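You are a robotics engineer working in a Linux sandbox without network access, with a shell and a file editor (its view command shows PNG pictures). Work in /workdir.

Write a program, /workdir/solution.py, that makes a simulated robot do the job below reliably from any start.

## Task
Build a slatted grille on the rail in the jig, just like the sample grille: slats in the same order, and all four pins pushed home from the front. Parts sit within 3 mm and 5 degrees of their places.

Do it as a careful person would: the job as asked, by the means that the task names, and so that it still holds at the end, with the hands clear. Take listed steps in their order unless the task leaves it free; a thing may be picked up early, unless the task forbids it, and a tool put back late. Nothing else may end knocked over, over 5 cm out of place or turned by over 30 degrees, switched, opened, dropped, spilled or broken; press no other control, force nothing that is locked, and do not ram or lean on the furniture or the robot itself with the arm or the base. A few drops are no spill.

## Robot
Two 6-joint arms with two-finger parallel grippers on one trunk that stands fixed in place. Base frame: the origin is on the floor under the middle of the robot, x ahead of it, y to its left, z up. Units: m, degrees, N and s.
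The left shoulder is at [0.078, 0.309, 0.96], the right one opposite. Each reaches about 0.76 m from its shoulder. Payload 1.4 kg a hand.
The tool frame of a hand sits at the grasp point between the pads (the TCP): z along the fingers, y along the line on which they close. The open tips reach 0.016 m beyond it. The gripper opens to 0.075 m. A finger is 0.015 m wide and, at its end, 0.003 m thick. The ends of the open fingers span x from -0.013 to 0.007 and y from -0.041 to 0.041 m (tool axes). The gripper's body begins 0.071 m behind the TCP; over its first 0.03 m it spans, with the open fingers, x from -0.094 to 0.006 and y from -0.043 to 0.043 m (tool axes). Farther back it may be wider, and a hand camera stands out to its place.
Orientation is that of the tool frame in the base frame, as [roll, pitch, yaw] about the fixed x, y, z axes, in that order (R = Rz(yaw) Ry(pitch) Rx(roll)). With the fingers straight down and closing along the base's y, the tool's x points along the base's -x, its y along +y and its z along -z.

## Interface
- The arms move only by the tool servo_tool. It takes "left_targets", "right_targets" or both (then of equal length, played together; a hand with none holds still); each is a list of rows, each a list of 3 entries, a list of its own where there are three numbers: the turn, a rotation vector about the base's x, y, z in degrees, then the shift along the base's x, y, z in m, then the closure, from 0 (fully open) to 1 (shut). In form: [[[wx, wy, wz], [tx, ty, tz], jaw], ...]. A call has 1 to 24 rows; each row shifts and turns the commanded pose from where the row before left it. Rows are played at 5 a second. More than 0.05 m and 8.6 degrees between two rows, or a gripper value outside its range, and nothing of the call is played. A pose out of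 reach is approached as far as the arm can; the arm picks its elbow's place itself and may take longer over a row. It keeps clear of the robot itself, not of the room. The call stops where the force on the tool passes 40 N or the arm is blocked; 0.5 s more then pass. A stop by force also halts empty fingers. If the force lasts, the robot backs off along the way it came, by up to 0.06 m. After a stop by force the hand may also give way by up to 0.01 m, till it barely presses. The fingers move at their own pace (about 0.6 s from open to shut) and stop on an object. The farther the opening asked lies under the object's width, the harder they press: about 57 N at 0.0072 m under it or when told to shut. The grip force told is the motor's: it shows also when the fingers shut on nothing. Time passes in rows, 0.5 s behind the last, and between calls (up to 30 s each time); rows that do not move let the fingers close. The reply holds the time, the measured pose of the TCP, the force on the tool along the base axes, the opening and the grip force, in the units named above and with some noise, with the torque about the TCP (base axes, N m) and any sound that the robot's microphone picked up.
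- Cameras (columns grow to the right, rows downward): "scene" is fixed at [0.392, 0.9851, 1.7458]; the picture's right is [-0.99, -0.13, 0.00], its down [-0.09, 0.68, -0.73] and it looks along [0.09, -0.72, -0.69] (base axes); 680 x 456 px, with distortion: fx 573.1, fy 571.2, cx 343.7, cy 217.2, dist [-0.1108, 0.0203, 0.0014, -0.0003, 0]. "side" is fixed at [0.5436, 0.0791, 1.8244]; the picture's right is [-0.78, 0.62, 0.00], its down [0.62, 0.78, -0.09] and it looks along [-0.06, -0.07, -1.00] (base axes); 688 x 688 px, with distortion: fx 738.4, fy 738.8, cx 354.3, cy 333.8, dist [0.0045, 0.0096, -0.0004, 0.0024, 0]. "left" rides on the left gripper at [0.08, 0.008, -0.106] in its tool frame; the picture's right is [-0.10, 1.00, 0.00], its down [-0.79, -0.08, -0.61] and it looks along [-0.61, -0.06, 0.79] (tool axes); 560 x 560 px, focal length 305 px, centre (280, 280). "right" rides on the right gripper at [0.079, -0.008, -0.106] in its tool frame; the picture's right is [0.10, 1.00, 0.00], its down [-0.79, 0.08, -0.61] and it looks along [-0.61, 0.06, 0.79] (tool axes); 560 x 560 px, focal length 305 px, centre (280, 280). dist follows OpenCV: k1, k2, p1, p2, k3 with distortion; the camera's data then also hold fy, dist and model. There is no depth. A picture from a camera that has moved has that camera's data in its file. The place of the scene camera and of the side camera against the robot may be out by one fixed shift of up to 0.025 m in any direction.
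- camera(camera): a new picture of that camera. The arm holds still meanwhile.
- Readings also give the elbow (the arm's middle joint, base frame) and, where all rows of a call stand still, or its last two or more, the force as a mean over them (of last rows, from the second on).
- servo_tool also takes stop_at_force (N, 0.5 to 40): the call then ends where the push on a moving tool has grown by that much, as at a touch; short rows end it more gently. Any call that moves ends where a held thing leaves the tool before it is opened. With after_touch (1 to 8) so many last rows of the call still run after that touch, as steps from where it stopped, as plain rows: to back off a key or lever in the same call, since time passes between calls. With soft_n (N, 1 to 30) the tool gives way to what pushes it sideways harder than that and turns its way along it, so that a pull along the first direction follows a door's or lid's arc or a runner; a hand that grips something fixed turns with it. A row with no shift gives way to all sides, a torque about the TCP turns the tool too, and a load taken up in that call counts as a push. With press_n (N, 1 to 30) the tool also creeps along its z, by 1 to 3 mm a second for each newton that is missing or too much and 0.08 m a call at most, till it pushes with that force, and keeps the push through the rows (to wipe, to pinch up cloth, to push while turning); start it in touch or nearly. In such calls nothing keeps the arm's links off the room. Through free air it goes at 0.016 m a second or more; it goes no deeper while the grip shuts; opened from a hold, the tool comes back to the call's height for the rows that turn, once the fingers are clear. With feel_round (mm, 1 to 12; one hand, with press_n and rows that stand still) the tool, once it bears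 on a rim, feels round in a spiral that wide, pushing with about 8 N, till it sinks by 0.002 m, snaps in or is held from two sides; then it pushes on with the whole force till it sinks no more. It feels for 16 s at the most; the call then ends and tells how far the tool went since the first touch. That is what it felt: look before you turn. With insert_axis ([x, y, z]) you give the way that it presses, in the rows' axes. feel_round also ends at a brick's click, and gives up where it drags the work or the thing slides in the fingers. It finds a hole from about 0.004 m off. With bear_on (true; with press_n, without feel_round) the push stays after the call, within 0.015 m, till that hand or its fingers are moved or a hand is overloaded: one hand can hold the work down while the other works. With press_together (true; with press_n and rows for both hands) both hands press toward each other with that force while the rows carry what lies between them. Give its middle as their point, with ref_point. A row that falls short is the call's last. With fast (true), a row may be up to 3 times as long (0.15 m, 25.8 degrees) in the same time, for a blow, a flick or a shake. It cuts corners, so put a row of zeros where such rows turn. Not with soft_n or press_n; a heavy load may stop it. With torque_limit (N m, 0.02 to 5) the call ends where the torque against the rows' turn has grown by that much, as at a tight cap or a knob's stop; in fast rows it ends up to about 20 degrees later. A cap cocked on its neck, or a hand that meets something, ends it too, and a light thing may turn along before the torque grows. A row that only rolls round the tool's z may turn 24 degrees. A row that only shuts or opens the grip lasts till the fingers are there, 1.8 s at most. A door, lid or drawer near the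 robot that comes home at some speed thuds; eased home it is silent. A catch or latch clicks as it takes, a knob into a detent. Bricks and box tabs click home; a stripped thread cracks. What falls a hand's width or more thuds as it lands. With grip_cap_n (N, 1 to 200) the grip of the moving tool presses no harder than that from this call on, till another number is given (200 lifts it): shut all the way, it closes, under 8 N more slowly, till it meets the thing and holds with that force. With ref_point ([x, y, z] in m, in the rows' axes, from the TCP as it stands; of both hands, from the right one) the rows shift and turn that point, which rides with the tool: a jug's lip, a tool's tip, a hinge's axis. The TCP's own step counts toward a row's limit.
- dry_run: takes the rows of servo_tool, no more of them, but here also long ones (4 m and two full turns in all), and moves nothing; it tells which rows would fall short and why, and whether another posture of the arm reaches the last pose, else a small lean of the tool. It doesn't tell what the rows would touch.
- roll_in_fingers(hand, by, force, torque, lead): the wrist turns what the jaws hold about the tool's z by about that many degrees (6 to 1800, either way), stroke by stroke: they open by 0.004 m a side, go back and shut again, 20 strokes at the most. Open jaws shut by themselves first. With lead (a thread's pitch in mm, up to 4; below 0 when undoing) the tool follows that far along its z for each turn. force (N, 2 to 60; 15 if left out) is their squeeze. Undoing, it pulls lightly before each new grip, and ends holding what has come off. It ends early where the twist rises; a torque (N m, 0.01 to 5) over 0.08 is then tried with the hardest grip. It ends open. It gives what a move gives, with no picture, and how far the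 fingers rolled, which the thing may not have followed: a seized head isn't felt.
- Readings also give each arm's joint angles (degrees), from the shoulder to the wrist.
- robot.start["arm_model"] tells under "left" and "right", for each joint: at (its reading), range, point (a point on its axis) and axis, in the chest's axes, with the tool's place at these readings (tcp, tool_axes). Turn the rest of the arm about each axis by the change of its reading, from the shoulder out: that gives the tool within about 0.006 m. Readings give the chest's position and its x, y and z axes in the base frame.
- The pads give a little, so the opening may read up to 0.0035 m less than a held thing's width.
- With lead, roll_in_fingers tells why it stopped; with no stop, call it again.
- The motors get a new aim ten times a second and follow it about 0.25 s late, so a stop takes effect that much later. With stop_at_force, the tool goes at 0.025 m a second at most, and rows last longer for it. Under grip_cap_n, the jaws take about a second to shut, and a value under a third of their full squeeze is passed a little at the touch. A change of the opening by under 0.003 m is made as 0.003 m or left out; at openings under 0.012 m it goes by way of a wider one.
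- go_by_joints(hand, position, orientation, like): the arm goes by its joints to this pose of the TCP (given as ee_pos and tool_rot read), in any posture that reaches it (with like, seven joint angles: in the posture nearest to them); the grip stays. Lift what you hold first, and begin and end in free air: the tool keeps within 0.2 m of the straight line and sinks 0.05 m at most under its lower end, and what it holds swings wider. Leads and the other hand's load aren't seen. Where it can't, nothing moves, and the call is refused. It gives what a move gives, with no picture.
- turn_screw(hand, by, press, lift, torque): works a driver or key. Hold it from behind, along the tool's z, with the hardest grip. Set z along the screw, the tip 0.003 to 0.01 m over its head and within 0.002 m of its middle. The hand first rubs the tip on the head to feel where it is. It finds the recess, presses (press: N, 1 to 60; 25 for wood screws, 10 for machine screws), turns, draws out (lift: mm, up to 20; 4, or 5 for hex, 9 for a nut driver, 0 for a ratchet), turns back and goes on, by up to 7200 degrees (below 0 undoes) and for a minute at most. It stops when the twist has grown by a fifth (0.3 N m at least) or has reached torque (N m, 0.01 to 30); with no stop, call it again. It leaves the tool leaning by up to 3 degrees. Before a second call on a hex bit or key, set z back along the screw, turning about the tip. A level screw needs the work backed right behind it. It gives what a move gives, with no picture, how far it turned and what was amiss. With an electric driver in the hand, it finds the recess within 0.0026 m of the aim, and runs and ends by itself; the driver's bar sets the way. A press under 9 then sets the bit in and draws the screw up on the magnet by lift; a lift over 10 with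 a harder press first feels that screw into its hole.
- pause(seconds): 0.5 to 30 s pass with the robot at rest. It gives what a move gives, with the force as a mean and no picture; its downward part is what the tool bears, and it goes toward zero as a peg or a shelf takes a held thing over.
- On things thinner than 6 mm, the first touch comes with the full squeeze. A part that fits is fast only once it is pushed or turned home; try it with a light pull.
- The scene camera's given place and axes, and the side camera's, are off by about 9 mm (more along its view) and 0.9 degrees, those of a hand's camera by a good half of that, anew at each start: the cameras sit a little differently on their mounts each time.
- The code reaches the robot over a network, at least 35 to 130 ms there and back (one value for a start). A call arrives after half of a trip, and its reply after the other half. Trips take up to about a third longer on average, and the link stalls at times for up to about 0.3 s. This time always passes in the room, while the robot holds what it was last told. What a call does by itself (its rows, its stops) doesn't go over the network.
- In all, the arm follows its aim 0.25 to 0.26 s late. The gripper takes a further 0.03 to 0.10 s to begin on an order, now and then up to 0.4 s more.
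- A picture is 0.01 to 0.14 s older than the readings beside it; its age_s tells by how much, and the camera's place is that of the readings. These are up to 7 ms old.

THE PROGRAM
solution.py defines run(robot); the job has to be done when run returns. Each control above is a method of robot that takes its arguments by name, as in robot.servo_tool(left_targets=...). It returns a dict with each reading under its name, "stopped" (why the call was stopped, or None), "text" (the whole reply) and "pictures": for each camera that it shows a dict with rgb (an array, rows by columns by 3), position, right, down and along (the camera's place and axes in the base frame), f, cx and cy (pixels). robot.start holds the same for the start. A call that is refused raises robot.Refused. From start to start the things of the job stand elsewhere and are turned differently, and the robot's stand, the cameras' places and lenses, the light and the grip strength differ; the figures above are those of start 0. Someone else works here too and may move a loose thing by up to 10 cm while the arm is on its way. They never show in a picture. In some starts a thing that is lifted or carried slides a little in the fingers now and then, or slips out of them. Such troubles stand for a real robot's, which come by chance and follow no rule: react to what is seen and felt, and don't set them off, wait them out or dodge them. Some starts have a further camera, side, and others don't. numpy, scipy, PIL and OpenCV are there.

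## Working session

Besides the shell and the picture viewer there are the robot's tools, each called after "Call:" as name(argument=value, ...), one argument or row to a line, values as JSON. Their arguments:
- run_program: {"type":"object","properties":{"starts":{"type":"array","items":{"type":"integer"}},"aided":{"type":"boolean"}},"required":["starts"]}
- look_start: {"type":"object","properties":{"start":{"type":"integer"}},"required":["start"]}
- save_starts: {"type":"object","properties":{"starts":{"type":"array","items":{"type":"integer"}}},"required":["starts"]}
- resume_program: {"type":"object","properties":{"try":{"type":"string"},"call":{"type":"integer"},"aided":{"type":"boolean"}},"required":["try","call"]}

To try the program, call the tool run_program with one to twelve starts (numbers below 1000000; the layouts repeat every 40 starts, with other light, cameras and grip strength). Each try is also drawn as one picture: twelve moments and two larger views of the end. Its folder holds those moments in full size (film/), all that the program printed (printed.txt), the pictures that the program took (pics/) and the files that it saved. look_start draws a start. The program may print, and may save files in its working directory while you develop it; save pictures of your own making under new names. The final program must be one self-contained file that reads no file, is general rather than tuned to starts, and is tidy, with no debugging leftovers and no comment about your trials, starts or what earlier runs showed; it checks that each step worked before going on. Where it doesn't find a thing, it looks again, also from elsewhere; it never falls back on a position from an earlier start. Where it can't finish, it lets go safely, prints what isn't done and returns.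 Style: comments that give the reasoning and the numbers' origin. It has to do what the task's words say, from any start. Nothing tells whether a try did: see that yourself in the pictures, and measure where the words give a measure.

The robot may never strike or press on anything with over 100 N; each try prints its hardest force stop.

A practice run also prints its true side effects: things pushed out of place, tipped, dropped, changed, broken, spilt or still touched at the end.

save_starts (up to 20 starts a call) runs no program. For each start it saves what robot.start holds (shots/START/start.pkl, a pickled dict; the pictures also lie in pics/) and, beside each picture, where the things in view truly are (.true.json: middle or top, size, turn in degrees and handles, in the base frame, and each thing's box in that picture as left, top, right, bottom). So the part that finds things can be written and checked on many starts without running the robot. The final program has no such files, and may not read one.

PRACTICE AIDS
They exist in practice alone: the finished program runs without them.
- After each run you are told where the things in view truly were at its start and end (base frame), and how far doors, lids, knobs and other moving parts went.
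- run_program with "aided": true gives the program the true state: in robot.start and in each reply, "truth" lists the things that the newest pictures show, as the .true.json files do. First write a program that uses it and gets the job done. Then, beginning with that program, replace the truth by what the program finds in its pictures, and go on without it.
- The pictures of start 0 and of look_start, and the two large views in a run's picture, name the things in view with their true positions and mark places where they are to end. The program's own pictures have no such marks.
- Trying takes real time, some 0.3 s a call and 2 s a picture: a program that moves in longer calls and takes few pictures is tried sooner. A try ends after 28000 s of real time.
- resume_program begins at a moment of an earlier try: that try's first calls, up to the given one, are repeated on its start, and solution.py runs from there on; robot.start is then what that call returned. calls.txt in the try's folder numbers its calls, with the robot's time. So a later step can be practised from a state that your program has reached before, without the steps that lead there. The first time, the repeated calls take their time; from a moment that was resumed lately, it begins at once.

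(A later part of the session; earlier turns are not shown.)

```bash
cd /workdir && for s in 126 129 137; do echo == $s; grep -E "TRUTH|SET|TROUBLE" runs/032_start$s/out.txt | grep -v "TRUTH \[\]" | sed "s/'grille stile', //g; s/TRUTH //; s/None, //g" | cut -c1-120 | awk '/SET/{p=1} p' | head -24; done; ./rg 030_start126 50 62 200 | grep -v " mv "; ./rg 030_start137 72 82 200 | grep -v " mv "
```

```text
== 126
[59] SET stile
[64] [([0.439, 0.058, 0.749], 90, None)]
[65] [([0.439, 0.058, 0.769], 90, None)]
[67] [([0.548, 0.003, 0.942], 1, None)]
[71] [([0.544, -0.017, 0.931], 1, None)]
[72] [([0.545, -0.016, 0.934], 0, None)]
[73] [([0.546, -0.016, 0.937], 1, None)]
[74] [([0.546, -0.017, 0.921], 1, None)]
[75] [([0.546, -0.017, 0.92], 0, None)]
[78] [([0.545, -0.016, 0.91], 0, None)]
[80] [([0.545, -0.017, 0.91], 0, None)]
[81] [([0.545, -0.017, 0.909], 0, None)]
[84] SET stile
== 129
[59] SET stile
[65] [([0.433, 0.065, 0.749], 90, None)]
[66] [([0.432, 0.066, 0.77], 90, None)]
[68] [([0.547, -0.052, 0.946], 1, None)]
[69] [([0.547, -0.052, 0.945], 1, None)]
[72] [([0.543, -0.066, 0.932], 1, None)]
[73] [([0.541, -0.067, 0.937], 0, None)]
[74] [([0.542, -0.067, 0.931], 0, None)]
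[76] [([0.543, -0.067, 0.931], 0, None)]
[78] [([0.543, -0.066, 0.931], 0, None)]
[81] [([0.543, -0.067, 0.931], 0, None)]
[82] [([0.546, -0.067, 0.924], 1, None)]
[83] [([0.545, -0.066, 0.925], 0, None)]
[86] [([0.544, -0.066, 0.915], 1, None)]
[87] [([0.544, -0.066, 0.91], 1, None)]
[88] [([0.544, -0.067, 0.91], 0, None)]
[89] [([0.544, -0.067, 0.909], 0, None)]
[92] SET stile
== 137
[70] SET stile
[75] [([0.413, -0.002, 0.749], 90, None)]
[76] [([0.41, 0.001, 0.771], 91, None)]
[78] [([0.497, -0.048, 0.945], 1, None)]
[82] [([0.493, -0.067, 0.933], 1, None)]
[83] [([0.493, -0.067, 0.936], 0, None)]
[84] [([0.495, 0.108, 0.909], 180, None), ([0.496, -0.067, 0.924], 1, None)]
[85] [([0.495, 0.107, 0.909], 180, None), ([0.496, -0.066, 0.924], 0, None)]
[88] [([0.495, -0.066, 0.911], 0, None)]
[89] [([0.494, -0.066, 0.91], 0, None)]
[90] [([0.495, -0.066, 0.91], 0, None)]
[91] [([0.495, -0.067, 0.909], 0, None)]
[94] SET stile
[50] pic r cam [ 0.5 -1.7 -0.1 -0.1 0. -0.3] ji:0.94 st:0.95 st:0.92 besl:1.00 besl:0.98 wasl:1.00 wasl:1.00
[50] view right cost 2.6
[52] pic r cam [-0.2 0.2 0.7 0. -0.1 0.1] ji:0.88 st:1.00 whsl:0.91 whsl:1.00 whsl:0.79 whsl:0.92 wasl:0.95 wasl:0.96
[52] view right cost 2.3
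[54] pic r cam [-0.6 -0.7 -0.1 0.1 -0. -0.1] ji:0.94 st:1.00 whsl:0.97 whsl:0.97 whsl:0.87 whsl:0.95 wasl:0.89 wasl:0.93
[54] part top rail 0.9 [ 0.679 -0.063 0.756]
[54] CHECKPOINT survey
[54] PICK stile left 1.4 [ -5.8 1.4 0. -64.8 75.9 -75.9] [ -21. -57. 107. 37. -8. -103.]
[56] pic l cam [-0.9 -1.1 -1. 0.1 -0.1 0.1] ji:0.95 st:0.19 st:0.98 pi:0.99 pi:0.94
[56] confirm stile 0.19 0.17 [ 0.2 -2.8 -3. 1.7 -1.2 0.4]
[56] TROUBLE the stile is not where it was take_up>pick>hover_over>lose
[56] CHECKPOINT trouble
[56] view left cost 2.1
[58] pic l cam [-0.7 -0.7 -0.5 0.1 -0.1 -0.1] ji:0.92 st:0.93 tora:0.99 besl:1.00 besl:1.00 besl:0.99 besl:1.00 besl:1.00 whsl:0.95 whsl:0.97 whsl:1.00 wasl:0.66 wasl:0.93 pi:0.99 pi:1.00 pi:0.98
[58] view right cost 2.1
[60] pic r cam [-0.2 0.7 -0.3 0. -0. 0.2] ji:0.94 st:0.98 tora:0.98 besl:0.99 besl:1.00 besl:0.93 besl:0.87 besl:0.92 whsl:0.96
[60] part stile 0.93 [0.373 0.044 0.749]
[60] PICK stile right 2.1 [ -5.9 8.6 0. -73.3 62.6 -62.6] [ 50. -32. 54. 61. 4. -30.]
[73] pic l cam [ 0. -0. -0.2 -0. 0. 0. ] ji:0.93 st:0.98 tora:1.00 besl:0.87 besl:0.98 pi:0.98 pi:1.00 pi:1.00 pi:0.99
[74] pic r cam [-0.5 -0.8 0.4 0. -0. -0.1] ji:0.90 st:0.91
[74] PROUD stile 0.95 [[1.3, -0.0, 0.5]]
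[74] SET stile
[74] CHECKPOINT part
[74] PICK stile right 1.8 [ -6. -63.6 0. -73.7 61.9 -61.9] [ 35. -43. 76. 50. 9. -55.]
[76] pic r cam [-0.2 0.3 0. 0.1 0. -0.1] ji:0.90 st:0.03
[76] confirm stile 0.03 0.05 [ -0.3 9.6 -13.9 -2.7 0.1 -0.6]
[76] TROUBLE the stile is not where it was take_up>pick>hover_over>lose
[76] CHECKPOINT trouble
[76] view right cost 3.0
[78] pic r cam [-0.6 0.4 0. 0.1 -0.1 0. ] ji:0.97 besl:1.00 besl:0.98 besl:0.99 besl:0.99 besl:1.00 whsl:1.00 whsl:0.99 whsl:0.99 wasl:0.80 wasl:0.66 pi:0.90 pi:1.00 pi:0.98 pi:0.95
[78] view right cost 2.1
[80] pic r cam [ 0.8 0.5 -0. 0. 0.1 -0.1] ji:0.97 st:0.95 tora:0.98 wasl:0.98 wasl:1.00
[80] part stile 0.98 [0.389 0.059 0.749]
[80] PICK stile left 1.8 [-5.1 0. 0. 69.3 69.3 69.3] [-42. -41. 72. 56. 1. 47.]
```

```bash
cd /workdir && cat src/55_find.py src/75_survey.py
```

```text
# ----------------------------------------------------------------------------
# Finding a thing whose place is unknown, by the colours on both sides of its outline
# ----------------------------------------------------------------------------

def carried(T, points):
    """at() for many poses."""
    return np.einsum("hij,nj->hni", T[:, :3, :3], points, optimize=True) + T[:, None, :3, 3]


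class Scan:
    """Scores poses of a kind of thing in frozen shots. Pixels that show the robot, or a known
    thing of the colour that is looked for, tell nothing."""

    COARSE = 4  # px to a cell of the map of known things

    def __init__(self, shots):
        self.shots, self.taken = shots, []
        for shot in shots:
            columns, rows = (np.arange(self.COARSE / 2, n, self.COARSE) for n in shot.size)
            cells = np.stack(np.meshgrid(columns, rows), -1)
            self.taken.append(cast(shot, shot.scenery, cells.reshape(-1, 2))[1].reshape(cells.shape[:2]))

    def colours(self, number, T, points, material):
        """How well the points suit their material in a shot, and whether they are in view."""
        shot, taken = self.shots[number], self.taken[number]
        pixels = shot.project(carried(inv(shot.place()) @ T, points))
        u, v = np.moveaxis(np.clip(pixels, 0, shot.size - 1).astype(int) // self.COARSE, -1, 0)
        known = taken[v, u]
        return shot.suit(material, pixels), shot.holds(pixels) & (known != ROBOT) & (known != material)

    def filled(self, shape, T):
        """A quick test: has the thing's core the right colour wherever it is in view?"""
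        core = [(solid.corners.mean(0) * 0.6 + corner * 0.4, solid.material)
                for solid in shape.solids for corner in solid.corners[::len(solid.corners) // 4 + 1]]
        points, material = map(np.array, zip(*core))
        suits, valid = np.swapaxes([self.colours(n, T, points, material) for n in range(len(self.shots))], 0, 1)
        return np.sum(suits * valid, (0, 2)) / (np.sum(valid, (0, 2)) + 0.5)

    def shown(self, shape, T):
        """The share of the thing's edges that is in view in the best of the shots."""
        return max(self.colours(n, T[None], shape.points, ROBOT)[1].mean() for n in range(len(self.shots)))

    def shade(self, kind, T):
        """Beech and walnut have one hue, but walnut is darker than the fixtures' pine. Gives the
        log of that ratio, in the shot where the thing glints least."""
        corners = kind.shape.solids[0].corners
        core = at(T, corners.mean(0) + np.outer(np.linspace(-0.6, 0.6, 9), Y * corners[:, 1].max()))
        shades = [colour_at(shot, core)[0] - np.log(np.percentile(shot.soft[shot.suits[PINE] > 0.8, 0], 60))
                  for shot in self.shots if np.sum(shot.suits[PINE] > 0.8) > 200]
        return min((shade for shade in shades if not np.isnan(shade)), default=-0.4)

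    def outlined(self, shape, T, gap):
        """The share of the outline with the thing's colour inside it and another outside."""
        plain = np.flatnonzero(shape.lines[shape.line_of, 14] < 0)
        i = plain[np.linspace(0, len(plain) - 1, 70).astype(int)]
        lines, points = shape.lines[shape.line_of[i]], shape.points[i]
        material, outward = lines[:, 13].astype(int), unit(lines[:, 6:9] + lines[:, 9:12])
        inward = min(gap, 0.7 * np.ptp(shape.corners, axis=0).min())
        hits = count = 0
        for number, shot in enumerate(self.shots):
            eye = np.einsum("hji,hj->hi", T[:, :3, :3], shot.place()[:3, 3] - T[:, :3, 3])
            front1, front2 = (eye @ n.T > np.sum(points * n, 1) for n in (lines[:, 6:9], lines[:, 9:12]))
            inside, valid = self.colours(number, T, points - inward * outward, material)
            outside, beyond = self.colours(number, T, points + gap * outward, material)
            use = (front1 != front2) & valid
            hits += np.sum(use * inside * (1 - np.where(beyond, outside, 0.3)), 1)
            count += np.sum(use + 0.15 * (front1 != front2), 1) / 1.15
        return hits / np.maximum(count, 1)

    def on_bench(self, kind, area, most):
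        """The likeliest poses of a thing at rest in an area ((x, y) low and high), best first."""
        shape = kind.rough
        size = np.sort(np.ptp(shape.corners, axis=0))
        step = np.clip(size[1] / 3, 4 * MM, 12 * MM)
        turn = min(2.5 * step / size[2], 0.5)
        spots = np.mgrid[area[0][0]:area[1][0]:step, area[0][1]:area[1][1]:step].reshape(2, -1).T
        spots = poses(np.c_[spots, np.full(len(spots), BENCH)], np.zeros(3))
        found = []
        for rest in kind.rests:
            first = shape.solids[0]
            middle = at(rest, first.corners.mean(0))[None] * Z
            suit = [np.prod(self.colours(n, spots, middle, first.material), 0) for n in range(len(self.shots))]
            likely = spots[np.argsort(-np.sum(suit, 0)[:, 0])[:min(np.sum(np.max(suit, 0) > 0.3), 2000)]]
            T = (likely[:, None] @ poses(np.zeros(3), np.outer(np.arange(0, 2 * np.pi, turn), Z)) @ rest)
            T = T.reshape(-1, 4, 4)
            T = T[np.argsort(-np.hstack([self.filled(shape, batch) for batch in np.array_split(T, 8)]))[:12000]]
            score = np.hstack([self.outlined(shape, batch, step) for batch in np.array_split(T, 8)])
            for _ in range(most):
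                if score.max(initial=0) > 0.2:
                    best = T[score.argmax()]
                    score[np.linalg.norm(T[:, :3, 3] - best[:3, 3], axis=1) < size[2] / 5] = 0
                    found.append(self.climb(shape, best, step, turn))
        return sorted(found, key=lambda entry: -entry[0])[:most]

    def by_screws(self, kind, most):
        """Like on_bench(), for a fixture: it is turned about each blue spot that may be its screw."""
        shot, eye = self.shots[0], self.shots[0].place()[:3, 3]
        blue = np.log(shot.rgb[..., 2] + 4) - np.log(shot.rgb[..., 0] + 4)
        spot = (cv2.GaussianBlur(blue, (0, 0), 1.5) - cv2.GaussianBlur(blue, (0, 0), 4)) \
            * cv2.GaussianBlur(shot.suits[PINE], (0, 0), 5) * (0.3 + shot.suits[BLUE])
        v, u = np.nonzero((spot == cv2.dilate(spot, np.ones((9, 9)))) & (spot > 0.01))
        rays = shot.rays(np.c_[u, v][np.argsort(-spot[v, u])[:16]]) @ shot.place()[:3, :3].T
        turns, found = np.outer(np.arange(0, 360, 2) * DEG, Z), []
        for ray in rays[rays[:, 2] < -0.1]:
            T = np.vstack([poses(eye + ray * (BENCH + screw[2] - eye[2]) / ray[2], turns) @ pose(-screw)
                           for screw in kind.shape.screws if screw[0] < 0])
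            score = self.outlined(kind.rough, T, 8 * MM)
            found.append((score.max(), T[score.argmax()]))
        return sorted(found, key=lambda entry: -entry[0])[:most]

    def climb(self, shape, T, step, turn):
        moves = np.array(list(itertools.product((0, -1, 1), repeat=3)))
        for scale in (0.5, 0.5, 0.5, 0.25, 0.25, 0.12):
            tries = poses(T[:3, 3] + moves * (1, 1, 0) * step * scale, moves * Z * turn * scale) \
                @ pose(rotation=T[:3, :3])
            score = (self.outlined(shape, tries, step) + self.outlined(shape, tries, step / 2.5)) / 2
            T = tries[score.argmax()]
        return score.max(), T


def colour_at(shot, points):
    """The median log colour over the last axis of the points, of those that aren't hidden;
    NaN where all are."""
    seen = at(inv(shot.place()), points).reshape(-1, 3)
    pixels = shot.project(seen)
    clear = shot.holds(pixels) & (cast(shot, shot.scenery, pixels)[0] > seen[:, 2] - 4 * MM)
    u, v = np.clip(np.rint(pixels), 0, shot.size - 1).astype(int).T
    colours = np.ma.array(np.log(shot.rgb[v, u] + 4), mask=np.repeat(~clear, 3)).reshape(np.shape(points))
    return np.ma.median(colours, -2).filled(np.nan)


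def read_slats(shot, T):
    """The sample's slats from the bottom up, and the least contrast that this order rests on
    (0 or less: no order fits). Against the stiles beside them, white slats are bluer and walnut
    ones darker; the order is the one that puts those slats where that is most so."""
    heights = np.arange(2 * SHOULDER - 1) + RAIL_TOP + 0.5
    slats, stiles = (colour_at(shot, at(T, [[np.array([x, y, z]) * MM for y in across] for z in heights]))
                     for x, across in ((-3, range(-55, 56, 10)), (-9, (-91, -83, 83, 91))))
    change = slats - stiles
    if np.isnan(change).any():
        return None, 0
    signs = {WHITE: change[:, 2] - change[:, 0], WALNUT: -change[:, 1], BEECH: 0 * heights}
    totals = {material: np.r_[0, np.cumsum(sign)] for material, sign in signs.items()}

    def bands(order):
        tops = np.cumsum([SLAT_WIDTH[material] for material in order])
        return zip(order, np.r_[0, tops], tops)

    orders = ([WHITE if i in white else WALNUT if i in dark else BEECH for i in range(11)]
              for white in itertools.combinations(range(11), SLAT_COUNT[WHITE])
              for dark in itertools.combinations(set(range(11)) - set(white), SLAT_COUNT[WALNUT]))
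    order = max(orders, key=lambda order: sum(totals[m][b] - totals[m][a] for m, a, b in bands(order)))
    contrasts = []
    for material in (WHITE, WALNUT):
        means = np.array([signs[material][a + 3:b - 3].mean() for _, a, b in bands(order)])
        contrasts.append(means[np.equal(order, material)].min() - means[np.not_equal(order, material)].max())
    return order, min(contrasts)


# ----------------------------------------------------------------------------
# Finding the fixtures and the parts, and reading the sample
# ----------------------------------------------------------------------------

def square(middle, half):
    """Nine points over a square of the bench."""
    return [(*(np.array(step) * half + middle), BENCH) for step in itertools.product((-1, 0, 1), repeat=2)]


class Survey(Cell):
    WITHIN_REACH = ((0.15, -0.6), (0.95, 0.6))

    def find_fixtures(self):
        """Both hands look over the bench from high up, which also calibrates them."""
        # Squares of the bench (x, y toward the hand's side) and how slantwise each is seen;
        # the slanting views are for the tall sample.
        views = [(0.5, 0.05, 0.3), (0.45, 0.27, 0.2), (0.8, 0.25, 1.1), (0.58, 0.25, 0.35), (0.55, -0.05, 0.5),
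                 (0.38, 0.35, 0.1), (0.7, 0.1, 0.9), (0.36, 0.1, 0.1), (0.55, 0.42, 0.3), (0.85, -0.1, 1.3)]
        for body in self.fixtures:
            body.known = False
        for arm in self.arms:
            arm.forget()
            self.look(arm)
        sightings = dict.fromkeys(self.fixtures + self.arms, 0)
        for (x, y, slant), arm in itertools.product(views, self.arms):
            self.view(square((x, y * arm.side), 0.17), 0.44 * np.hypot(1, slant), (-slant, 0, 1), 12,
                      [arm], self.fixtures)
            shot = self.shoot(arm)
            self.learn(shot, self.spot_fixtures(shot))
            agreements = {body: shot.agreement[body] for body in self.bodies() if shot.seen[body] > 6}
            if min(agreements.values(), default=1) < 0.5:
                raise Trouble("the pictures of the bench contradict each other")
            for body, agreement in agreements.items():
                sightings[body] += agreement > 0.7
            sightings[arm] += agreements.get(self.jig, 0) > 0.7
            if min(sightings.values()) >= 2:
                return self.fence_in()
        raise Trouble("the jig, the racks, the pin block and the sample were not all found")

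    def spot_fixtures(self, shot):
        """Looks for the fixtures that are still missing. Gives their poses in the camera's frame."""
        self.freeze(shot, without=self.fixtures)
        guesses = {}
        for kind in filter(self.missing, (JIG, RACK, BLOCK, SAMPLE)):
            scan = Scan([shot])
            rough = scan.on_bench(kind, self.WITHIN_REACH, 5) if kind is SAMPLE else scan.by_screws(kind, 5)
            fits = [polish([shot], kind, T, doubt(12, 3)) for score, T in rough if score > 0.3]
            for T, agreement, _ in sorted(fits, key=lambda fit: -fit[1]):
                if self.missing(kind) and agreement > 0.8 and scan.shown(kind.rough, T) > 0.7 \
                        and abs(T[2, 3] - BENCH) < 0.05 \
                        and all(norm((body.place() - T)[:3, 3]) > 0.09 for body in self.bodies()):
                    T = max(T @ kind.same, key=lambda same: same[0, 0])
                    flat = pose([*T[:2, 3], BENCH], rot(Z * np.arctan2(T[1, 0], T[0, 0])))
                    body = self.missing(kind)[0].put(flat, doubt((60, 60, 0), (0, 0, 10)))
                    log("spot", kind.name, round(agreement, 2), T[:3, 3].round(2))  #DBG
                    guesses[body] = inv(shot.place()) @ T
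                    shot.scenery.append((kind.shape, guesses[body]))
        return guesses

    def fence_in(self):
        """The job's own patch of the bench is that round its fixtures. Beside and behind it
        other things may stand, so the arms stay high there."""
        corners = np.vstack([at(body.place(), body.shape.corners) for body in self.fixtures])[:, :2]
        self.patch = corners.min(0) - (0.05, 0.07), corners.max(0) + (0.05, 0.07)
        self.front = corners[:, 0].min()
        (near, right), (far, left) = np.divide(self.patch, MM)
        top = BENCH / MM
        self.unknown = Shape().bulk((far, far + 300), 1000, (0, 1600), ANY)
        for edge, way in ((left, 1), (right, -1)):
            self.unknown.bulk((near, far), (edge, edge + way * 150), (0, top + 90), ANY)
            self.unknown.bulk((near, far), (edge + way * 150, edge + way * 600), (0, top + 280), ANY)
        self.unknown.done()

    def read_sample(self):
        """The order of the slats, once two clear views agree on it."""
        face = np.array(list(itertools.product([-9], (-90, 0, 90), (RAIL_TOP, 170, 260)))) * MM
        readings = []
        for side in (0.3, -0.3, 0, 0.5, -0.5):
            T = self.sample.place()
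            arm = self.view(at(T, face), 0.3, T[:3, :3] @ (-1, side, 0.4), 15, of=[self.sample])
            order, contrast = read_slats(self.look(arm), self.sample.place())
            log("sample", order, contrast)  #DBG
            if contrast > 0.1:
                if order in readings:
                    return order
                readings.append(order)
        raise Trouble("the sample's slats can't be told apart")

    def missing(self, kind):
        return [body for body in self.fixtures + self.parts if body.kind is kind and not body.known]

    def find_parts(self):
        """Takes stock, from scratch, of the parts that are neither built in nor held."""
        for part in self.parts:
            part.known = part.built or any(arm.held is part for arm in self.arms)
        for rack in self.racks:
            rack.shape = RACK.shape
        kinds = list(dict.fromkeys(part.kind for part in self.parts))
        for fixture in self.racks + [self.block]:
            grid = np.array(list(itertools.product((-0.85, -0.3, 0.3, 0.85), (-1.3, 0, 1.3), [1.7])))
            shots = [self.look(self.view(at(fixture.place(), grid * fixture.kind.half), 0.24, way, 15, of=[fixture]))
                     for way in ((-0.7, 0.35, 1), (-0.5, -0.35, 1))]
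            if fixture in self.racks:
                fixture.shape = BARE_RACK
            self.spot_seated(shots, kinds, [fixture])
        self.search(kinds, self.jig.place()[:2, 3] - (0.12, 0))

    def find_again(self, part):
        """Looks for a part from where it was last. If that fails, it may have been taken for another."""
        self.search([part.kind], np.clip(part.place()[:2, 3], self.patch[0] + 0.1, self.patch[1] - 0.1))
        if self.missing(part.kind):
            self.find_parts()

    def search(self, kinds, near):
        """Goes over the bench square by square, from near a point outward, till no part of these
        kinds is missing. Two views of each square tell a thing's height, and so a slat from a stile."""
        low, high = self.patch
        middles = [low + (high - low) * (x, y) for x in (0.25, 0.72) for y in (0.2, 0.5, 0.8)]
        middles = [near] + sorted(middles, key=lambda middle: norm(middle - near))
        pairs = ((-0.6, 0.4, 1), (-0.3, -0.4, 1)), ((0.1, 0.2, 1), (-0.9, -0.1, 1))
        for ways, middle in itertools.product(pairs, middles):
            if any(map(self.missing, kinds)):
                shots = [self.look(self.view(square(middle, 0.12), 0.3, way, 18, of=self.bodies())) for way in ways]
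                self.spot_seated(shots, kinds, self.fixtures)
                self.spot_loose(shots, kinds, np.clip([middle - 0.25, middle + 0.25], low - 0.05, high + 0.05))

    def seats(self, kind):
        """Where a fixture holds this kind of part: the fixture, the pose and its play."""
        if kind is PIN:
            return [(self.block, pose(np.array([0, y, 21]) * MM), doubt((0.5, 0.5, 1), (2, 2, 0))) for y in SOCKETS]
        if kind in SLATS.values():
            height = kind.rests[1][2, 3] + 8 * MM
            return [(rack, pose((x * MM, 0, height)), doubt((0.7, 8, 0.3), (0.2, 4, 0.4)))
                    for rack in self.racks for x in SLOTS]
        return []

    def spot_seated(self, shots, kinds, fixtures):
        scan = Scan([self.freeze(shot) for shot in shots])
        options = []
        for kind in filter(self.missing, kinds):
            for fixture, seat, play in self.seats(kind):
                slides = np.outer(np.linspace(-3, 3, 17) * np.sqrt(play[1, 1]), Y)
                T = fixture.place() @ seat @ poses(slides, np.zeros(3))
                rough = scan.outlined(kind.shape, T, 3 * MM) - np.abs(slides[:, 1])
                if fixture in fixtures and rough.max() > 0.2 and self.vacant(kind, T[8], fixture):
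                    options += [(kind, T[i], play, fixture) for i in {8, rough.argmax()}]
        self.accept(scan, options, 0.5)

    def spot_loose(self, shots, kinds, area):
        scan = Scan([self.freeze(shot) for shot in shots])
        options = []
        for kind in filter(self.missing, kinds):
            for rough, T in scan.on_bench(kind, area, 4):
                for T in (T, T @ UPSIDE_DOWN)[:1 + (kind in (STILE, RAIL))] if rough > 0.35 else ():
                    options.append((kind, T, doubt((4, 4, 0.4), (0.4, 0.4, 3), level(T)), None))
        self.accept(scan, options, 0.7)

    def vacant(self, kind, T, parent):
        others = [body for body in self.bodies() if body is not parent]
        gap = Space([(body.shape, body.place()) for body in others]).clearance([(kind.shape, T)], 0, bench=0)
        return gap > -1.5 * MM and not any(
            solid.distance(np.zeros((1, 3)), inv(body.place()) @ T) < MM
            for body in others for solid in body.shape.solids)

    def accept(self, scan, options, enough):
        """Takes the options that fit best, as long as their places are vacant."""
        fitted = []
        for kind, T, play, parent in options:
            T, agreement, weakest = polish(scan.shots, kind, T, play)
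            material = kind.shape.solids[0].material
            score = agreement if kind is PIN else (agreement + weakest) / 2
            shade = scan.shade(kind, T)
            score -= 0.3 * ramp(shade, *{BEECH: (-0.3, -0.8), WHITE: (-0.6, -1.0), WALNUT: (-0.6, 0)}[material])
            fitted.append((score, kind, T, play, parent))
            if score > enough - .15: log("  opt", kind.name, np.round([score, agreement, weakest, shade], 2), T[:3, 3].round(3))  #DBG
        for score, kind, T, play, parent in sorted(fitted, key=lambda entry: -entry[0]):
            if score > enough and self.missing(kind) and self.vacant(kind, T, parent):
                log("part", kind.name, round(score, 2), T[:3, 3].round(3))  #DBG
                self.missing(kind)[0].put(T, play, parent)
```

```bash
cd /workdir && cat src/70_cell.py src/25_parts.py
```

```text
# ----------------------------------------------------------------------------
# The robot at its bench: moving and looking
# ----------------------------------------------------------------------------

class Trouble(Exception):
    """A step didn't work as it should have."""


class Stuck(Trouble):
    """A trouble that trying again won't mend."""


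class Cell:
    """The two arms and what they know of the things on the bench."""

    ROWS = 24                # a call's limit
    ROW = (0.04, 8 * DEG)    # a little under a row's limits
    SHAKE = np.array([1, 1, -1, 1, -1, 1])  # the joints' shares in a shake
    AJAR = 6 * MM            # nearly shut, the fingers hide least
    EMPTY = 2.5 * MM         # a slat, the thinnest part, reads about 5 mm
    ROOM = 7 * DEG           # kept from the joints' ends, for corrections

    def __init__(self, robot):
        self.robot, self.belief = robot, Belief()
        self.random = np.random.default_rng(0)
        self.arms = [Arm(name, robot.start, self.belief) for name in ("left", "right")]
        self.fixtures = [Body(kind, self.belief) for kind in (JIG, SAMPLE, RACK, RACK, BLOCK)]
        self.jig, self.sample, *self.racks, self.block = self.fixtures
        slats = [SLATS[material] for material, count in SLAT_COUNT.items() for _ in range(count)]
        self.parts = [Body(kind, self.belief) for kind in [STILE, STILE, RAIL] + slats + [PIN] * 4]
        # The plate that carries the arms, and until the bench is surveyed, all that may stand on it.
        self.plate = Shape().bulk((-300, 130), 520, (0, 880), ROBOT).done()
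        self.unknown = Shape().bulk((420, 1200), 900, (0, 1050), ANY).bulk((0, 420), 900, (0, 950), ANY).done()
        self.front = 0.0

    def other(self, arm):
        return self.arms[arm is self.arms[0]]

    def bodies(self):
        return [body for body in self.fixtures + self.parts if body.known]

    def space(self, arm, alone=False, without=()):
        """What the arm must not touch; alone leaves out the other arm and what that holds."""
        other = self.other(arm)
        scene = [(body.shape, body.place()) for body in self.bodies()
                 if body is not arm.held and body not in without and not (alone and body is other.held)]
        scene += [(self.plate, np.eye(4)), (self.unknown, np.eye(4))]
        return Space(scene + ([] if alone else other.shapes(other.q, other.width)))

    # --- moving

    def lose(self, part):
        for arm in self.arms:
            if arm.held is part:
                arm.held = None
        part.put(part.place(), doubt(0, 0)).known = part.built = False
        raise Trouble(f"the {part.kind.name} is not where it was")

    def play(self, arm, postures):
        """Plays one row for each posture. Tells whether all were played without a stop."""
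        commands = [arm.command]
        for q in np.clip(postures, arm.low + DEG, arm.high - DEG):
            twist = twist_between(commands[-1], arm.as_read(q)).reshape(2, 3)
            count = int((np.linalg.norm(twist, axis=1) / self.ROW).max() / 1.05) + 1
            commands += list(between(commands[-1], arm.as_read(q), np.arange(1, count + 1) / count))
        rows = [[(rotvec(b[:3, :3] @ a[:3, :3].T) / DEG).tolist(), (b - a)[:3, 3].tolist(),
                 1 - float(arm.opening / FULL_OPENING)] for a, b in zip(commands, commands[1:])]
        for first in range(0, len(rows), self.ROWS):
            reply = self.robot.servo_tool(**{arm.name + "_targets": rows[first:first + self.ROWS]})
            arm.command = commands[min(first + self.ROWS, len(rows))]
            for each in self.arms:
                each.take(reply)
            log_move(reply, arm, len(rows[first:first + self.ROWS]))  #DBG
            if reply["stopped"]:
                arm.command = arm.read_pose(reply)  # a stop sets the command to the reading
                arm.droop = arm.lean = np.zeros(6)
            for each in self.arms:
                if each.held and each.width < self.EMPTY:
                    self.lose(each.held)
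            if reply["stopped"]:
                return False
        return True

    def paced(self, arm, path, pace=1.0):
        """Postures along a path, from the commanded one on, each a row's length from the last."""
        path = [arm.angles(arm.command), *path]
        fine = np.vstack([np.linspace(a, b, int(stride(a, b) / (5 * MM)) + 2) for a, b in zip(path, path[1:])])
        tools = [arm.as_read(q) for q in fine]
        steps = np.array([twist_between(a, b) for a, b in zip(tools, tools[1:])]).reshape(-1, 2, 3)
        rows = np.r_[0, np.cumsum((np.linalg.norm(steps, axis=2) / self.ROW).max(1))] / pace
        # Shorter rows at both ends, so that the arm starts and stops gently.
        speeds = np.r_[0.5, np.ones(max(0, math.ceil(rows[-1] - 1.25))), 0.5, 0.25]
        marks = np.cumsum(speeds) / speeds.sum() * rows[-1]
        return list(np.transpose([np.interp(marks, rows, angles) for angles in fine.T]))

    def travel(self, arm, goal, ask=True):
        """Takes the arm to a posture, round all that is known; the other arm may be asked to make way."""
        ask = ask and not self.other(arm).held
        for attempt in range(1 + ask):
            space = self.space(arm)
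            free = arm.clearance(space, goal, 3 * MM) > min(
                2 * MM, arm.clearance(self.space(arm, alone=True), goal, 3 * MM) - MM)
            path = Route(arm, space, arm.q, goal, self.front, self.random).find() if free else None
            if path:
                arm.droop = arm.lean = np.zeros(6)
                played, read = self.play(arm, self.paced(arm, path[1:])), arm.as_read(arm.q)
                if not played or apart(read, arm.command) > 0.025:
                    arm.command = read
                    raise Trouble(f"the {arm.name} arm was stopped on its way")
                # Rows are relative, so one that falls short shifts all later commands; an empty
                # hand at rest shows by how much.
                arm.command = between(arm.command, read, [0 if arm.held else 0.3])[0]
                return
            if attempt < ask:
                self.park(self.other(arm))
        checkpoint(self, ("noway", arm.name, goal.round(4).tolist()))  #DBG
        raise Trouble(f"no free way for the {arm.name} arm")

    def park(self, arm):
        if stride(arm.q, arm.parked) > 0.03:
            self.travel(arm, arm.parked, ask=False)

    def make_way(self, arm, postures, width=None):
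        """Parks the other arm if it is near any of these postures."""
        other = self.other(arm)
        space = Space(other.shapes(other.q, other.width))
        if any(space.clearance(arm.shapes(q, FULL_OPENING), 0.03, bench=0) < 0.03 for q in postures):
            self.park(other)

    def slide(self, arm, tools, shake=0.0, leans=None):
        """Plays true poses of the tool, one a row, each with a lean; without, the last lean fades.
        A joint sticks until its command is some 0.3 degrees off; shaking the commands (degrees,
        for each row) lets it creep to their mean."""
        postures, rows = arm.solve(np.array(tools)), np.arange(len(tools))
        if arm.room(postures).min() < DEG:
            raise Trouble(f"out of the {arm.name} arm's reach")
        swing = np.multiply(shake, DEG) * (-1) ** rows
        swing[-1] = 0
        if leans is None:
            leans = np.outer(ramp(rows + 1, min(len(rows), 6), 0), arm.lean)
        arm.lean = leans[-1]
        return self.play(arm, postures - arm.droop + leans + np.outer(swing, self.SHAKE))

    def glide(self, arm, tool, step=8 * MM, shake=0.0):
        """Takes the tool straight to a pose, by a step a row."""
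        start = arm.aim()
        count = math.ceil(apart(start, tool) / step + 0.01)
        return self.slide(arm, between(start, tool, np.arange(1, count + 1) / count), shake)

    def settle(self, arm, tool, shake=0.8):
        """Glides to a pose and stays there while a shake dies away. The droop that shows then is
        taken up in another round."""
        for _ in range(3):
            start = arm.aim()
            count = math.ceil(apart(start, tool) / (6 * MM) + 0.01)
            tools = between(start, tool, np.minimum(np.arange(1, count + 9) / count, 1))
            self.slide(arm, tools, np.r_[np.zeros(count), np.linspace(shake, 0.1, 8)])
            log("  settle", (arm.place() - tool)[:3, 3].round(4) / MM)  #DBG
            off = apart(arm.place(), tool)
            if off < 2 * MM:
                break
            arm.droop = arm.droop + min(0.8, 6 * MM / off) * (arm.q - arm.solve(tool))

    def reach(self, arm, tool):
        """Puts the open hand round a part."""
        start = arm.aim()
        self.settle(arm, tool, 0.55)
        if norm((arm.place() - tool)[:3, 3]) > 5 * MM:
            self.glide(arm, start)
            raise Trouble(f"the {arm.name} hand met something")

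    def grip(self, arm, opening):
        arm.opening = min(opening, FULL_OPENING)
        self.play(arm, [arm.angles(arm.command)])

    # --- looking

    def shoot(self, arm):
        data = self.robot.camera(camera=arm.name)["pictures"][arm.name]
        arm.moved_to(camera_pose(data) @ inv(arm.mount))
        shot, other = Shot(data, arm), self.other(arm)
        back = inv(shot.place())
        robot = arm.shapes(arm.q, arm.width)[:3] + other.shapes(other.q, other.width)
        shot.robot = [(shape, back @ T) for shape, T in robot]
        shot.raw = data["rgb"]  #DBG
        return self.freeze(shot)

    def freeze(self, shot, without=()):
        """Fixes the shot's camera, and lets all that is known hide what is looked for in it."""
        shot.frozen = shot.place()
        shot.scenery = shot.robot
        shot.scenery = shot.scene([body for body in self.bodies() if body not in without])
        return shot

    def learn(self, shot, guesses=()):
        """Updates the belief from a new shot. Things that aren't where they should be are left
        out, and shot.agreement tells which those are."""
        shot.frozen, shot.agreement, shot.seen = None, {}, {}
        things, amiss = [Finger(shot.arm, side) for side in (1, -1)] + self.bodies(), []
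        if not shot.arm.sighted:
            self.sight_fingers(shot, things[:2])
        guesses = self.get_bearings(shot, things, dict(guesses))
        while things:
            shot.scenery = shot.robot[2:]
            shot.scenery = shot.scene(amiss)
            fit = Fit(self.belief, [shot], things, {key: guesses[key] for key in guesses if key in things})
            shot.agreement.update(fit.agreement)
            shot.seen.update(fit.seen)
            wrong = [thing for thing in things if fit.seen[thing] > 0 and fit.agreement[thing] < 0.4]
            if not wrong:
                fit.keep()
                break
            fit.undo()
            amiss += wrong
            things = [thing for thing in things if thing not in wrong]
        log_shot(self, shot, fit)  #DBG
        return self.freeze(shot)

    def sight_fingers(self, shot, fingers):
        """A camera may sit a centimetre off its place, too far for one fit; so several start
        from places round it."""
        arm, usual = shot.arm, shot.arm.state
        shot.scenery = []

        def agreement(shift):
            arm.state = usual.copy()
            arm.state[Arm.MOUNT, :3] += np.multiply(shift, MM)
            fit = Fit(self.belief, [shot], fingers)
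            fit.undo()
            return min(fit.agreement.values()) - 0.003 * norm(shift)

        arm.sighted = agreement(max(itertools.product((0, -6, 6), (0, -6, 6), (0, -9, 9)), key=agreement)) > 0.8
        if not arm.sighted:
            arm.state = usual

    def get_bearings(self, shot, things, guesses):
        """In a posture unlike the earlier ones, the arm may be too far out for a fit, and farther
        than the belief allows. Then errors are drawn from a widened belief, and fits start from those
        that suit the fixtures' outlines best. Gives the guesses that the best fit started from."""
        def agreement(start):
            fit = Fit(self.belief, [shot], things, start)
            fit.undo()
            return fit.overall(things[2:])

        shot.scenery, cov = shot.robot[2:], self.belief.cov.copy()
        plain, starts = agreement(guesses), [guesses]
        if plain > 0.88:
            return guesses
        self.belief.loosen(shot.arm.index[Arm.WANDER], np.diag(Arm.SURPRISE ** 2))
        marks = [body for body in self.fixtures if body.known and body not in guesses]
        if marks and plain < 0.8:
            errors = self.random.multivariate_normal(np.zeros(len(cov)), 1.5 * self.belief.cov, 3000)
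            tries = {}
            for body, link, (_, T) in zip(marks, shot.links(marks, len(cov)), shot.scene(marks)):
                tries[body] = poses(-errors @ link[:3].T, -errors @ link[3:].T) @ T
            scan = Scan([shot])
            scores = sum(scan.outlined(body.kind.rough, shot.place() @ tries[body], 8 * MM) for body in marks)
            starts += [{body: tries[body][i] for body in marks} | guesses for i in np.argsort(-scores)[:4]]
        scores = [agreement(start) for start in starts]
        if max(scores) > plain + 0.04:
            log("  SURPRISE", round(plain, 2), np.round(scores, 2))  #DBG
            return starts[np.argmax(scores)]
        self.belief.cov = cov
        return guesses

    def look(self, arm):
        return self.learn(self.shoot(arm))

    def viewpoints(self, arm, points, distance, toward, leeway):
        """Postures from which the camera has the points in its picture, with their costs: for
        straying from the distance and from the direction toward the camera, and for the way there."""
        count = 30000
        turns = Rotation.random(count, self.random).as_rotvec()
        # The half of the picture that the fingers leave free, in focal lengths.
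        aim = unit(np.c_[self.random.uniform((-0.55, -0.65), (0.55, 0.0), (count, 2)), np.ones(count)])
        far = self.random.uniform(0, 1, count) ** 2
        cameras = poses(points.mean(0), turns)
        sight = np.einsum("hij,hj->hi", cameras[:, :3, :3], aim)
        cameras[:, :3, 3] -= sight * (distance * (1 + far))[:, None]
        cost = (np.arccos(np.clip(-sight @ unit(toward), -1, 1)) / (leeway * DEG)) ** 2 + 4 * far
        cameras, cost = cameras[cost < 12], cost[cost < 12]
        q = arm.solve(cameras @ inv(arm.lens()))
        seen = carried(np.linalg.inv(cameras), points)
        good = (arm.room(q) > 1.5 * self.ROOM) & np.all(np.abs(seen[..., :2]) < 0.85 * seen[..., 2:], (1, 2))
        return zip((cost + 1.5 * stride(q, arm.q))[good], itertools.repeat(arm), q[good])

    def view(self, points, distance, toward=Z, leeway=30, arms=None, of=(), busy=()):
        """Brings a free hand's camera to where it has a clear view of the points, which belong
        to the bodies named in of, and is clear of the other arm's busy postures. Gives that arm."""
        points = np.reshape(points, (-1, 3))
        arms = arms or [arm for arm in self.arms if not arm.held]
        options = [option for arm in arms for option in self.viewpoints(arm, points, distance, toward, leeway)]
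        spaces = {arm: self.space(arm) for arm in arms}
        taken = Space([shape for q in busy for shape in self.other(arms[0]).shapes(q, FULL_OPENING)])
        scene = [(body.shape, body.place()) for body in self.bodies() if body not in of]
        best = (np.inf, None, None)
        for cost, arm, q in sorted(options, key=lambda option: option[0]):
            if cost < best[0] and arm.clearance(spaces[arm], q, Route.MARGIN) >= Route.MARGIN \
                    and taken.clearance(arm.shapes(q, self.AJAR), 0.04, bench=0) >= 0.04:
                other, back = self.other(arm), inv(arm.place(q) @ arm.lens())
                shapes = scene + arm.shapes(q, self.AJAR)[:3] + other.shapes(other.q, other.width)
                seen = at(back, points)
                depth = cast(Pinhole(), [(shape, back @ T) for shape, T in shapes], Pinhole().project(seen))[0]
                hidden = np.mean(depth < seen[:, 2] - 5 * MM)
                best = min(best, (cost + 12 * hidden, arm, q), key=lambda option: option[0])
        _, arm, q = best
        if arm is None:
            raise Trouble("no place to look from")
        log("view", arm.name, "cost", round(best[0], 1))  #DBG
        arm.opening = self.AJAR
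        self.travel(arm, q)
        return arm


# ----------------------------------------------------------------------------
# The things of the job. Sizes (mm) were measured by fitting these shapes to pictures.
# Fixtures have their origin on the bench, x away from the robot. Slats, stiles and
# the rail have theirs in the middle: x through the grille, y along them.
# ----------------------------------------------------------------------------

RAIL_TOP = 80     # top of the bottom rail over the bench, in the jig and in the sample
SHOULDER = 89.5   # half a stile's length without its tenons
TENON = 22        # a tenon's length
JOINT_Y = 89      # mortises and pin holes, from a rail's middle
HOLE_DEPTH = 11   # pin holes, from a rail's mortised face
STILE_Y = 87      # a stile's middle, from the grille's
SLAT_WIDTH = {BEECH: 20, WHITE: 13, WALNUT: 13}
SLAT_COUNT = {BEECH: 5, WHITE: 4, WALNUT: 2}
SLOTS = range(-95, 96, 38)            # a rack's slots along its x, their floor 8 mm up
SOCKETS = (-67.5, -22.5, 22.5, 67.5)  # the pin block's holes along its y


def add_rail(shape, back, face):
    """A rail between the heights of its plain back and its mortised face."""
    out = np.sign(face - back)
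    shape.box(9, 100, (back, face), BEECH, 0.1)
    for end in (JOINT_Y, -JOINT_Y):
        shape.patch((0, end, face), X, out * Y, oblong(4.15, 7.1), BEECH, HOLE)
        for side in (1, -1):
            shape.patch((9 * side, end, face - out * HOLE_DEPTH), side * Y, Z, ring(2.9, 10), BEECH, HOLE)
    return shape


def add_screws(shape, places):
    for place in places:
        shape.patch(place, X, Y, ring(3.5, 8), PINE, BLUE).screws.append(np.multiply(place, MM))
    return shape


def jig_shape():
    shape = add_rail(Shape(), 40, RAIL_TOP).box(40, 125, (0, 40), PINE, 0.8)
    for side in (1, -1):
        shape.box(14, (side * 100.5, side * 122), (40, 140), PINE, 0.8)
        shape.box((side * 9.5, side * 30), 70, (40, 68), PINE, 0.8)
    return add_screws(shape, itertools.product((28, -28), (112, -112), [40])).done()


def rack_shape(veiled):
    """Until the parts are surveyed, a veil over each seat hides what a part there would hide."""
    shape = Shape().box(112, 60, (0, 8), PINE, 0.8)
    walls = [-112] + [slot + half for slot in SLOTS for half in (-3.5, 3.5)] + [112]
    for ridge in zip(walls[::2], walls[1::2]):
        shape.box(ridge, 60, (8, 12), PINE, 0.8)
    for slot in SLOTS if veiled else ():
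        shape.bulk((slot - 2, slot + 2), 81, (12, 26), ROBOT)
    return add_screws(shape, [(-106, 54, 12), (106, -54, 12)]).done()


def block_shape():
    return add_screws(Shape().box(18, 90, (0, 16), PINE, 0.8), [(-12, 84, 16), (12, -84, 16)]).done()


def sample_shape():
    low, high = RAIL_TOP, RAIL_TOP + 2 * SHOULDER
    shape = Shape().box(39.5, 110, (0, 39.5), PINE, 0.8).bulk(3, 80, (low, high), ANY)
    shape.box(9, 100, (40, low), BEECH).box(9, 100, (high, high + 32), BEECH)
    return shape.box(9, (74, 100), (low, high), BEECH).box(9, (-74, -100), (low, high), BEECH).done()


def stile_shape():
    """The groove is on the side of +z."""
    shape = Shape().box(9, SHOULDER, (-13, 5), BEECH, 0.1)
    for end in (1, -1):
        shape.box((end * 3.9, end * 9), SHOULDER, (5, 13), BEECH, 0.1)
        shape.box(3.85, (end * SHOULDER, end * (SHOULDER + TENON)), (-9, 5), PINE, 0.8)
        for side in (1, -1):
            shape.patch((3.85 * side, end * (SHOULDER + HOLE_DEPTH), STILE_Y - JOINT_Y), side * Y, Z,
                        ring(3.3, 10), PINE, HOLE)
    return shape.done()


def pin_shape():
    """The origin is under the head, and the shaft points along -z."""
    return Shape().rod((6.2, 5.2), (0, 9), WALNUT).rod((2.8, 2.8), (-17, 0), WALNUT).done()


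class Kind:
    """A sort of thing: its shape, the turns that leave it the same, the ways it can lie, and
    a rough shape by which to spot it."""

    def __init__(self, name, shape, same, rests, rough=None):
        self.name, self.shape, self.same = name, shape, np.array(same)
        self.rests = [shifted(T, -Z * at(T, shape.corners)[:, 2].min()) for T in rests]
        self.rough = rough.done() if rough else shape
        self.half = self.rough.corners.max(0)


UPRIGHT, FLAT, UPSIDE_DOWN = spin(Y, 0), spin(Y, 90), spin(Y, 180)
END_FOR_END = [UPRIGHT, spin(Z, 180)]
JIG = Kind("jig", jig_shape(), END_FOR_END, [UPRIGHT],
           Shape().box(9, 100, (64, RAIL_TOP), BEECH).box(40, 125, (0, 40), PINE))
RACK = Kind("rack", rack_shape(veiled=True), END_FOR_END, [UPRIGHT], Shape().box(112, 60, (0, 12), PINE))
BARE_RACK = rack_shape(veiled=False)
BLOCK = Kind("pin block", block_shape(), END_FOR_END, [UPRIGHT])
SAMPLE = Kind("sample grille", sample_shape(), END_FOR_END, [UPRIGHT],
              Shape().box(39.5, 110, (0, 40), PINE).box(9, 100, (40, 291), BEECH))
STILE = Kind("stile", stile_shape(), END_FOR_END, [FLAT, UPRIGHT], Shape().box(9, SHOULDER, 13, BEECH))
RAIL = Kind("top rail", add_rail(Shape(), 16, -16).done(), END_FOR_END, [UPRIGHT, FLAT])
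# A fallen pin leans on its head's rim and its tip: 3.5 mm down over 17 mm is 11 degrees.
PIN = Kind("pin", pin_shape(), [spin(Z, a) for a in range(0, 360, 15)], [spin(Y, 79), UPSIDE_DOWN])
SLATS = {material: Kind(name + " slat", Shape().box(3, 81, SLAT_WIDTH[material] / 2, material, 0.85).done(),
                        END_FOR_END + [spin(X, 180), UPSIDE_DOWN], [FLAT, UPRIGHT])
         for material, name in ((BEECH, "beech"), (WHITE, "white"), (WALNUT, "walnut"))}
```

```bash
cd /workdir && ./rg 030_start125 955 1000 125 | sed -E 's/ (besl|whsl|wasl):[0-9.]*//g'
```

```text
[955] pic r cam [-0.1 0. -0.1 0. -0. 0. ] ji:0.91 st:0.94 pi:0.49
[955] confirm pin 0.52 0.5 [-2. 0.4 -0.2 3.9 2. -9.5]
[955] PROUD pin 0.52 [[0.0, -0.3, -2.3]]
[955] PUSH left 3.4 [ 0.94 -0.32 -0.1 ] [-49. -22. 76. -49. 31. 67.]
[956] mv r 13 t=1983 err [1.2 1.5 1.1] F [1.5, 0.5, 0.5] w 5.1 0.1 
[957] mv l 7 t=1986 err [1.7 2.3 1.2] F [1.2, -2.4, -0.9] w 0.0 39.0 
[958] pic l cam [ 0.3 -1.5 -0.8 0.1 0.1 -0. ] ji:0.82 st:0.94 whs
[959] mv l 11 t=1989 err [-1. 1. -4.5] F [-0.5, 1.0, -1.1] w 0.0 38.5 
[959] settle [-1.6 0.2 -4.5]
[960] mv l 9 t=1992 err [-0.4 0.8 -3.4] F [2.1, -2.2, -2.4] w 0.0 38.5 
[960] settle [0.9 0.7 0.2]
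[961] mv l 4 t=1993 err [-1.4 -0.4 -1. ] F [-3.6, 4.4, 4.6] w 0.0 38.5 
[962] mv l 9 t=1995 err [0.6 0.6 0.9] F [-1.1, 1.5, 1.5] w 0.0 38.6 
[962] PUSHED [1.8 0.5 4.6]
[963] mv l 4 t=1997 err [-0.5 0.1 -4.8] F [1.5, -1.8, -1.1] w 0.0 38.6 
[964] mv l 2 t=1998 err [-1. 0.4 -7.4] F [3.9, -4.6, -6.0] w 0.0 38.6 
[965] pic l cam [-0. -2.5 -1.3 0.2 0. -0. ] ji:0.84 st:0.95
[966] pic r cam [-0. -0. -0. 0. 0. -0.] ji:0.85 st:0.97 tora:1.00 pi:0.82
[966] confirm pin 0.59 0.65 [ 1.2 -3.1 -6.6 31.3 -5.8 4.4]
[966] PROUD pin 0.59 [[-3.4, -0.2, -0.4]]
[966] PUSH left 1.8 [ 0.96 -0.24 -0.14] [-50. -21. 73. -43. 37. 72.]
[967] mv l 3 t=2001 err [-1.1 0.8 -3. ] F [-4.6, 7.4, 5.6] w 0.0 38.0 
[968] pic l cam [ 1.1 -2.4 -0.7 0.2 0.2 -0.1] ji:0.87 st:0.94 was
[969] mv l 11 t=2004 err [-1.5 -0.1 -2.7] F [0.5, 0.2, -0.4] w 0.0 38.4 
[969] settle [-2.8 -1.6 -3. ]
[970] mv l 9 t=2007 err [-1.2 -0.6 -1.8] F [-0.5, 2.3, 0.5] w 0.0 38.4 
[970] settle [1. 0.7 0.6]
[971] mv l 6 t=2009 err [-1.9 -1.2 1.1] F [-0.2, 0.4, -0.9] w 0.0 38.2 
[972] mv l 9 t=2011 err [1.3 0.2 3.5] F [-0.4, 0.9, 1.5] w 0.0 38.9 
[972] PUSHED [3.5 1.6 6. ]
[973] mv l 6 t=2013 err [-0.3 0.3 -5.8] F [2.2, -1.4, -1.9] w 0.0 38.9 
[974] mv l 2 t=2014 err [ 0.1 0.7 -7.3] F [2.7, -3.0, -0.2] w 0.0 38.7 
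[975] pic l cam [ 0.1 -2.1 -0.8 0.2 0.1 -0.1] ji:0.89 st:0.96 was
[976] pic r cam [-0. 0.1 0. 0. 0. -0. ] ji:0.86 st:0.95 tora:0.97 pi:0.82
[976] confirm pin 0.63 0.62 [ 1.2 -1.4 -9. 16.7 3.5 -3.6]
[976] PROUD pin 0.63 [[-3.7, -0.1, -0.6]]
[976] PUSH left 1.5 [ 0.98 -0.14 -0.11] [-51. -20. 69. -41. 44. 64.]
[977] mv l 4 t=2017 err [ 1. -0.5 2.2] F [-0.5, 1.7, 1.2] w 0.0 38.8 
[978] pic l cam [ 0.8 -2. -0.6 0.2 0.1 -0. ] ji:0.85 st:0.93 whsl
[979] mv l 11 t=2021 err [-1.6 -1.4 -0.6] F [-1.3, 3.0, -2.3] w 0.0 38.6 
[979] settle [-2.5 -2.7 -0.8]
[980] mv l 9 t=2023 err [-0.3 0.5 -2.7] F [3.4, -4.6, -5.5] w 0.0 38.4 
[980] settle [ 1.7 2.6 -2.1]
[981] mv l 9 t=2026 err [-1.1 -0.2 -3.6] F [-0.4, -1.2, 1.4] w 0.0 39.1 
[981] settle [-0.4 -0.2 -1.4]
[982] mv l 6 t=2027 err [-2.1 -0.3 -0.7] F [-2.2, 1.8, -0.2] w 0.0 38.4 
[983] mv l 9 t=2030 err [ 1.7 -0. 2.7] F [0.3, 0.2, 1.1] w 0.0 38.4 
[983] PUSHED [2.4 0. 5.1]
[984] mv l 6 t=2032 err [ 0.3 0.8 -7.7] F [2.0, -1.2, -2.4] w 0.0 38.7 
[985] mv l 2 t=2032 err [-0.4 0.5 -8.7] F [3.3, -3.0, -1.6] w 0.0 38.6 
[986] pic l cam [-0.1 -2.4 -0.9 0.2 -0. -0. ] ji:0.85 st:0.96 whs
[987] pic r cam [-0.4 0.2 0. 0. -0.1 0. ] ji:0.83 st:0.97 tora:1.00 pi:0.89
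[987] confirm pin 0.46 0.55 [ 1.7 -2.1 -7.7 15.4 -0.6 -0. ]
[987] PROUD pin 0.46 [[-3.1, -0.1, -0.3]]
[987] view left cost 0.6
[988] mv l 4 t=2035 err [-0.5 1.3 -8. ] F [2.1, -3.2, -4.9] w 6.1 0.2 
[989] pic l cam [-0.2 -2.3 -0.9 0.3 0. -0.1] ji:0.85 st:0.98 whsl
[989] confirm pin 0.45 0.42 [-0.5 0.2 0. 0.6 4.3 0.6]
[989] PROUD pin 0.45 [[-3.3, 0.6, -0.9]]
[989] view left cost 1.2
[990] mv l 23 t=2042 err [-0.8 -1.6 -0.6] F [2.2, -2.9, -1.8] w 6.1 0.1 
[991] pic l cam [-1.5 -1. -2.7 0.3 -0.1 -0.2] ji:0.85 st:1.00 tora:0.99 whs
[991] confirm pin 0.28 0.5 [ 0.7 -0.2 -9.8 15.3 -8.2 -7.9]
[991] PROUD pin 0.28 [[-1.0, 0.0, 0.0]]
[991] TROUBLE the pin is not where it was leave>see_home>proud>lose
[991] CHECKPOINT trouble
[991] view left cost 2.8
[992] mv l 24 t=2049 err [0.5 0.4 1.1] F [-3.5, 10.1, 0.2] w 6.1 0.0 
[993] mv l 6 t=2051 err [ 1.2 -0.6 2.3] F [4.6, -9.7, -1.1] w 6.1 0.0 
[994] pic l cam [-0.1 -2.2 -0. 0. -0. -0.4] ji:0.88 st:0.92
[994] view right cost 2.8
[995] mv r 15 t=2055 err [-1.4 -1.4 0.6] F [-5.2, -0.5, 0.0] w 5.1 0.0 
[996] pic r cam [ 0.6 0.3 -0.4 0.1 0.1 0.1] ji:0.94 st:0.99
[996] view left cost 2.3
[997] mv l 20 t=2061 err [-1.4 0. -3.7] F [2.3, -1.1, 0.3] w 6.1 0.0 
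[998] pic l cam [-1.4 -1.8 -0.3 0.2 -0.1 0.2] ji:0.93 st:0.90 tora:0.96 whs
[998] view right cost 1.5
[999] mv r 6 t=2064 err [-0.6 -0.5 -3.4] F [4.6, -1.4, -3.0] w 5.1 0.1 
[1000] pic r cam [ 0.4 0.1 -0.4 0. 0. 0. ] ji:0.93 st:0.93 pi:0.98
[1000] view left cost 3.4
```

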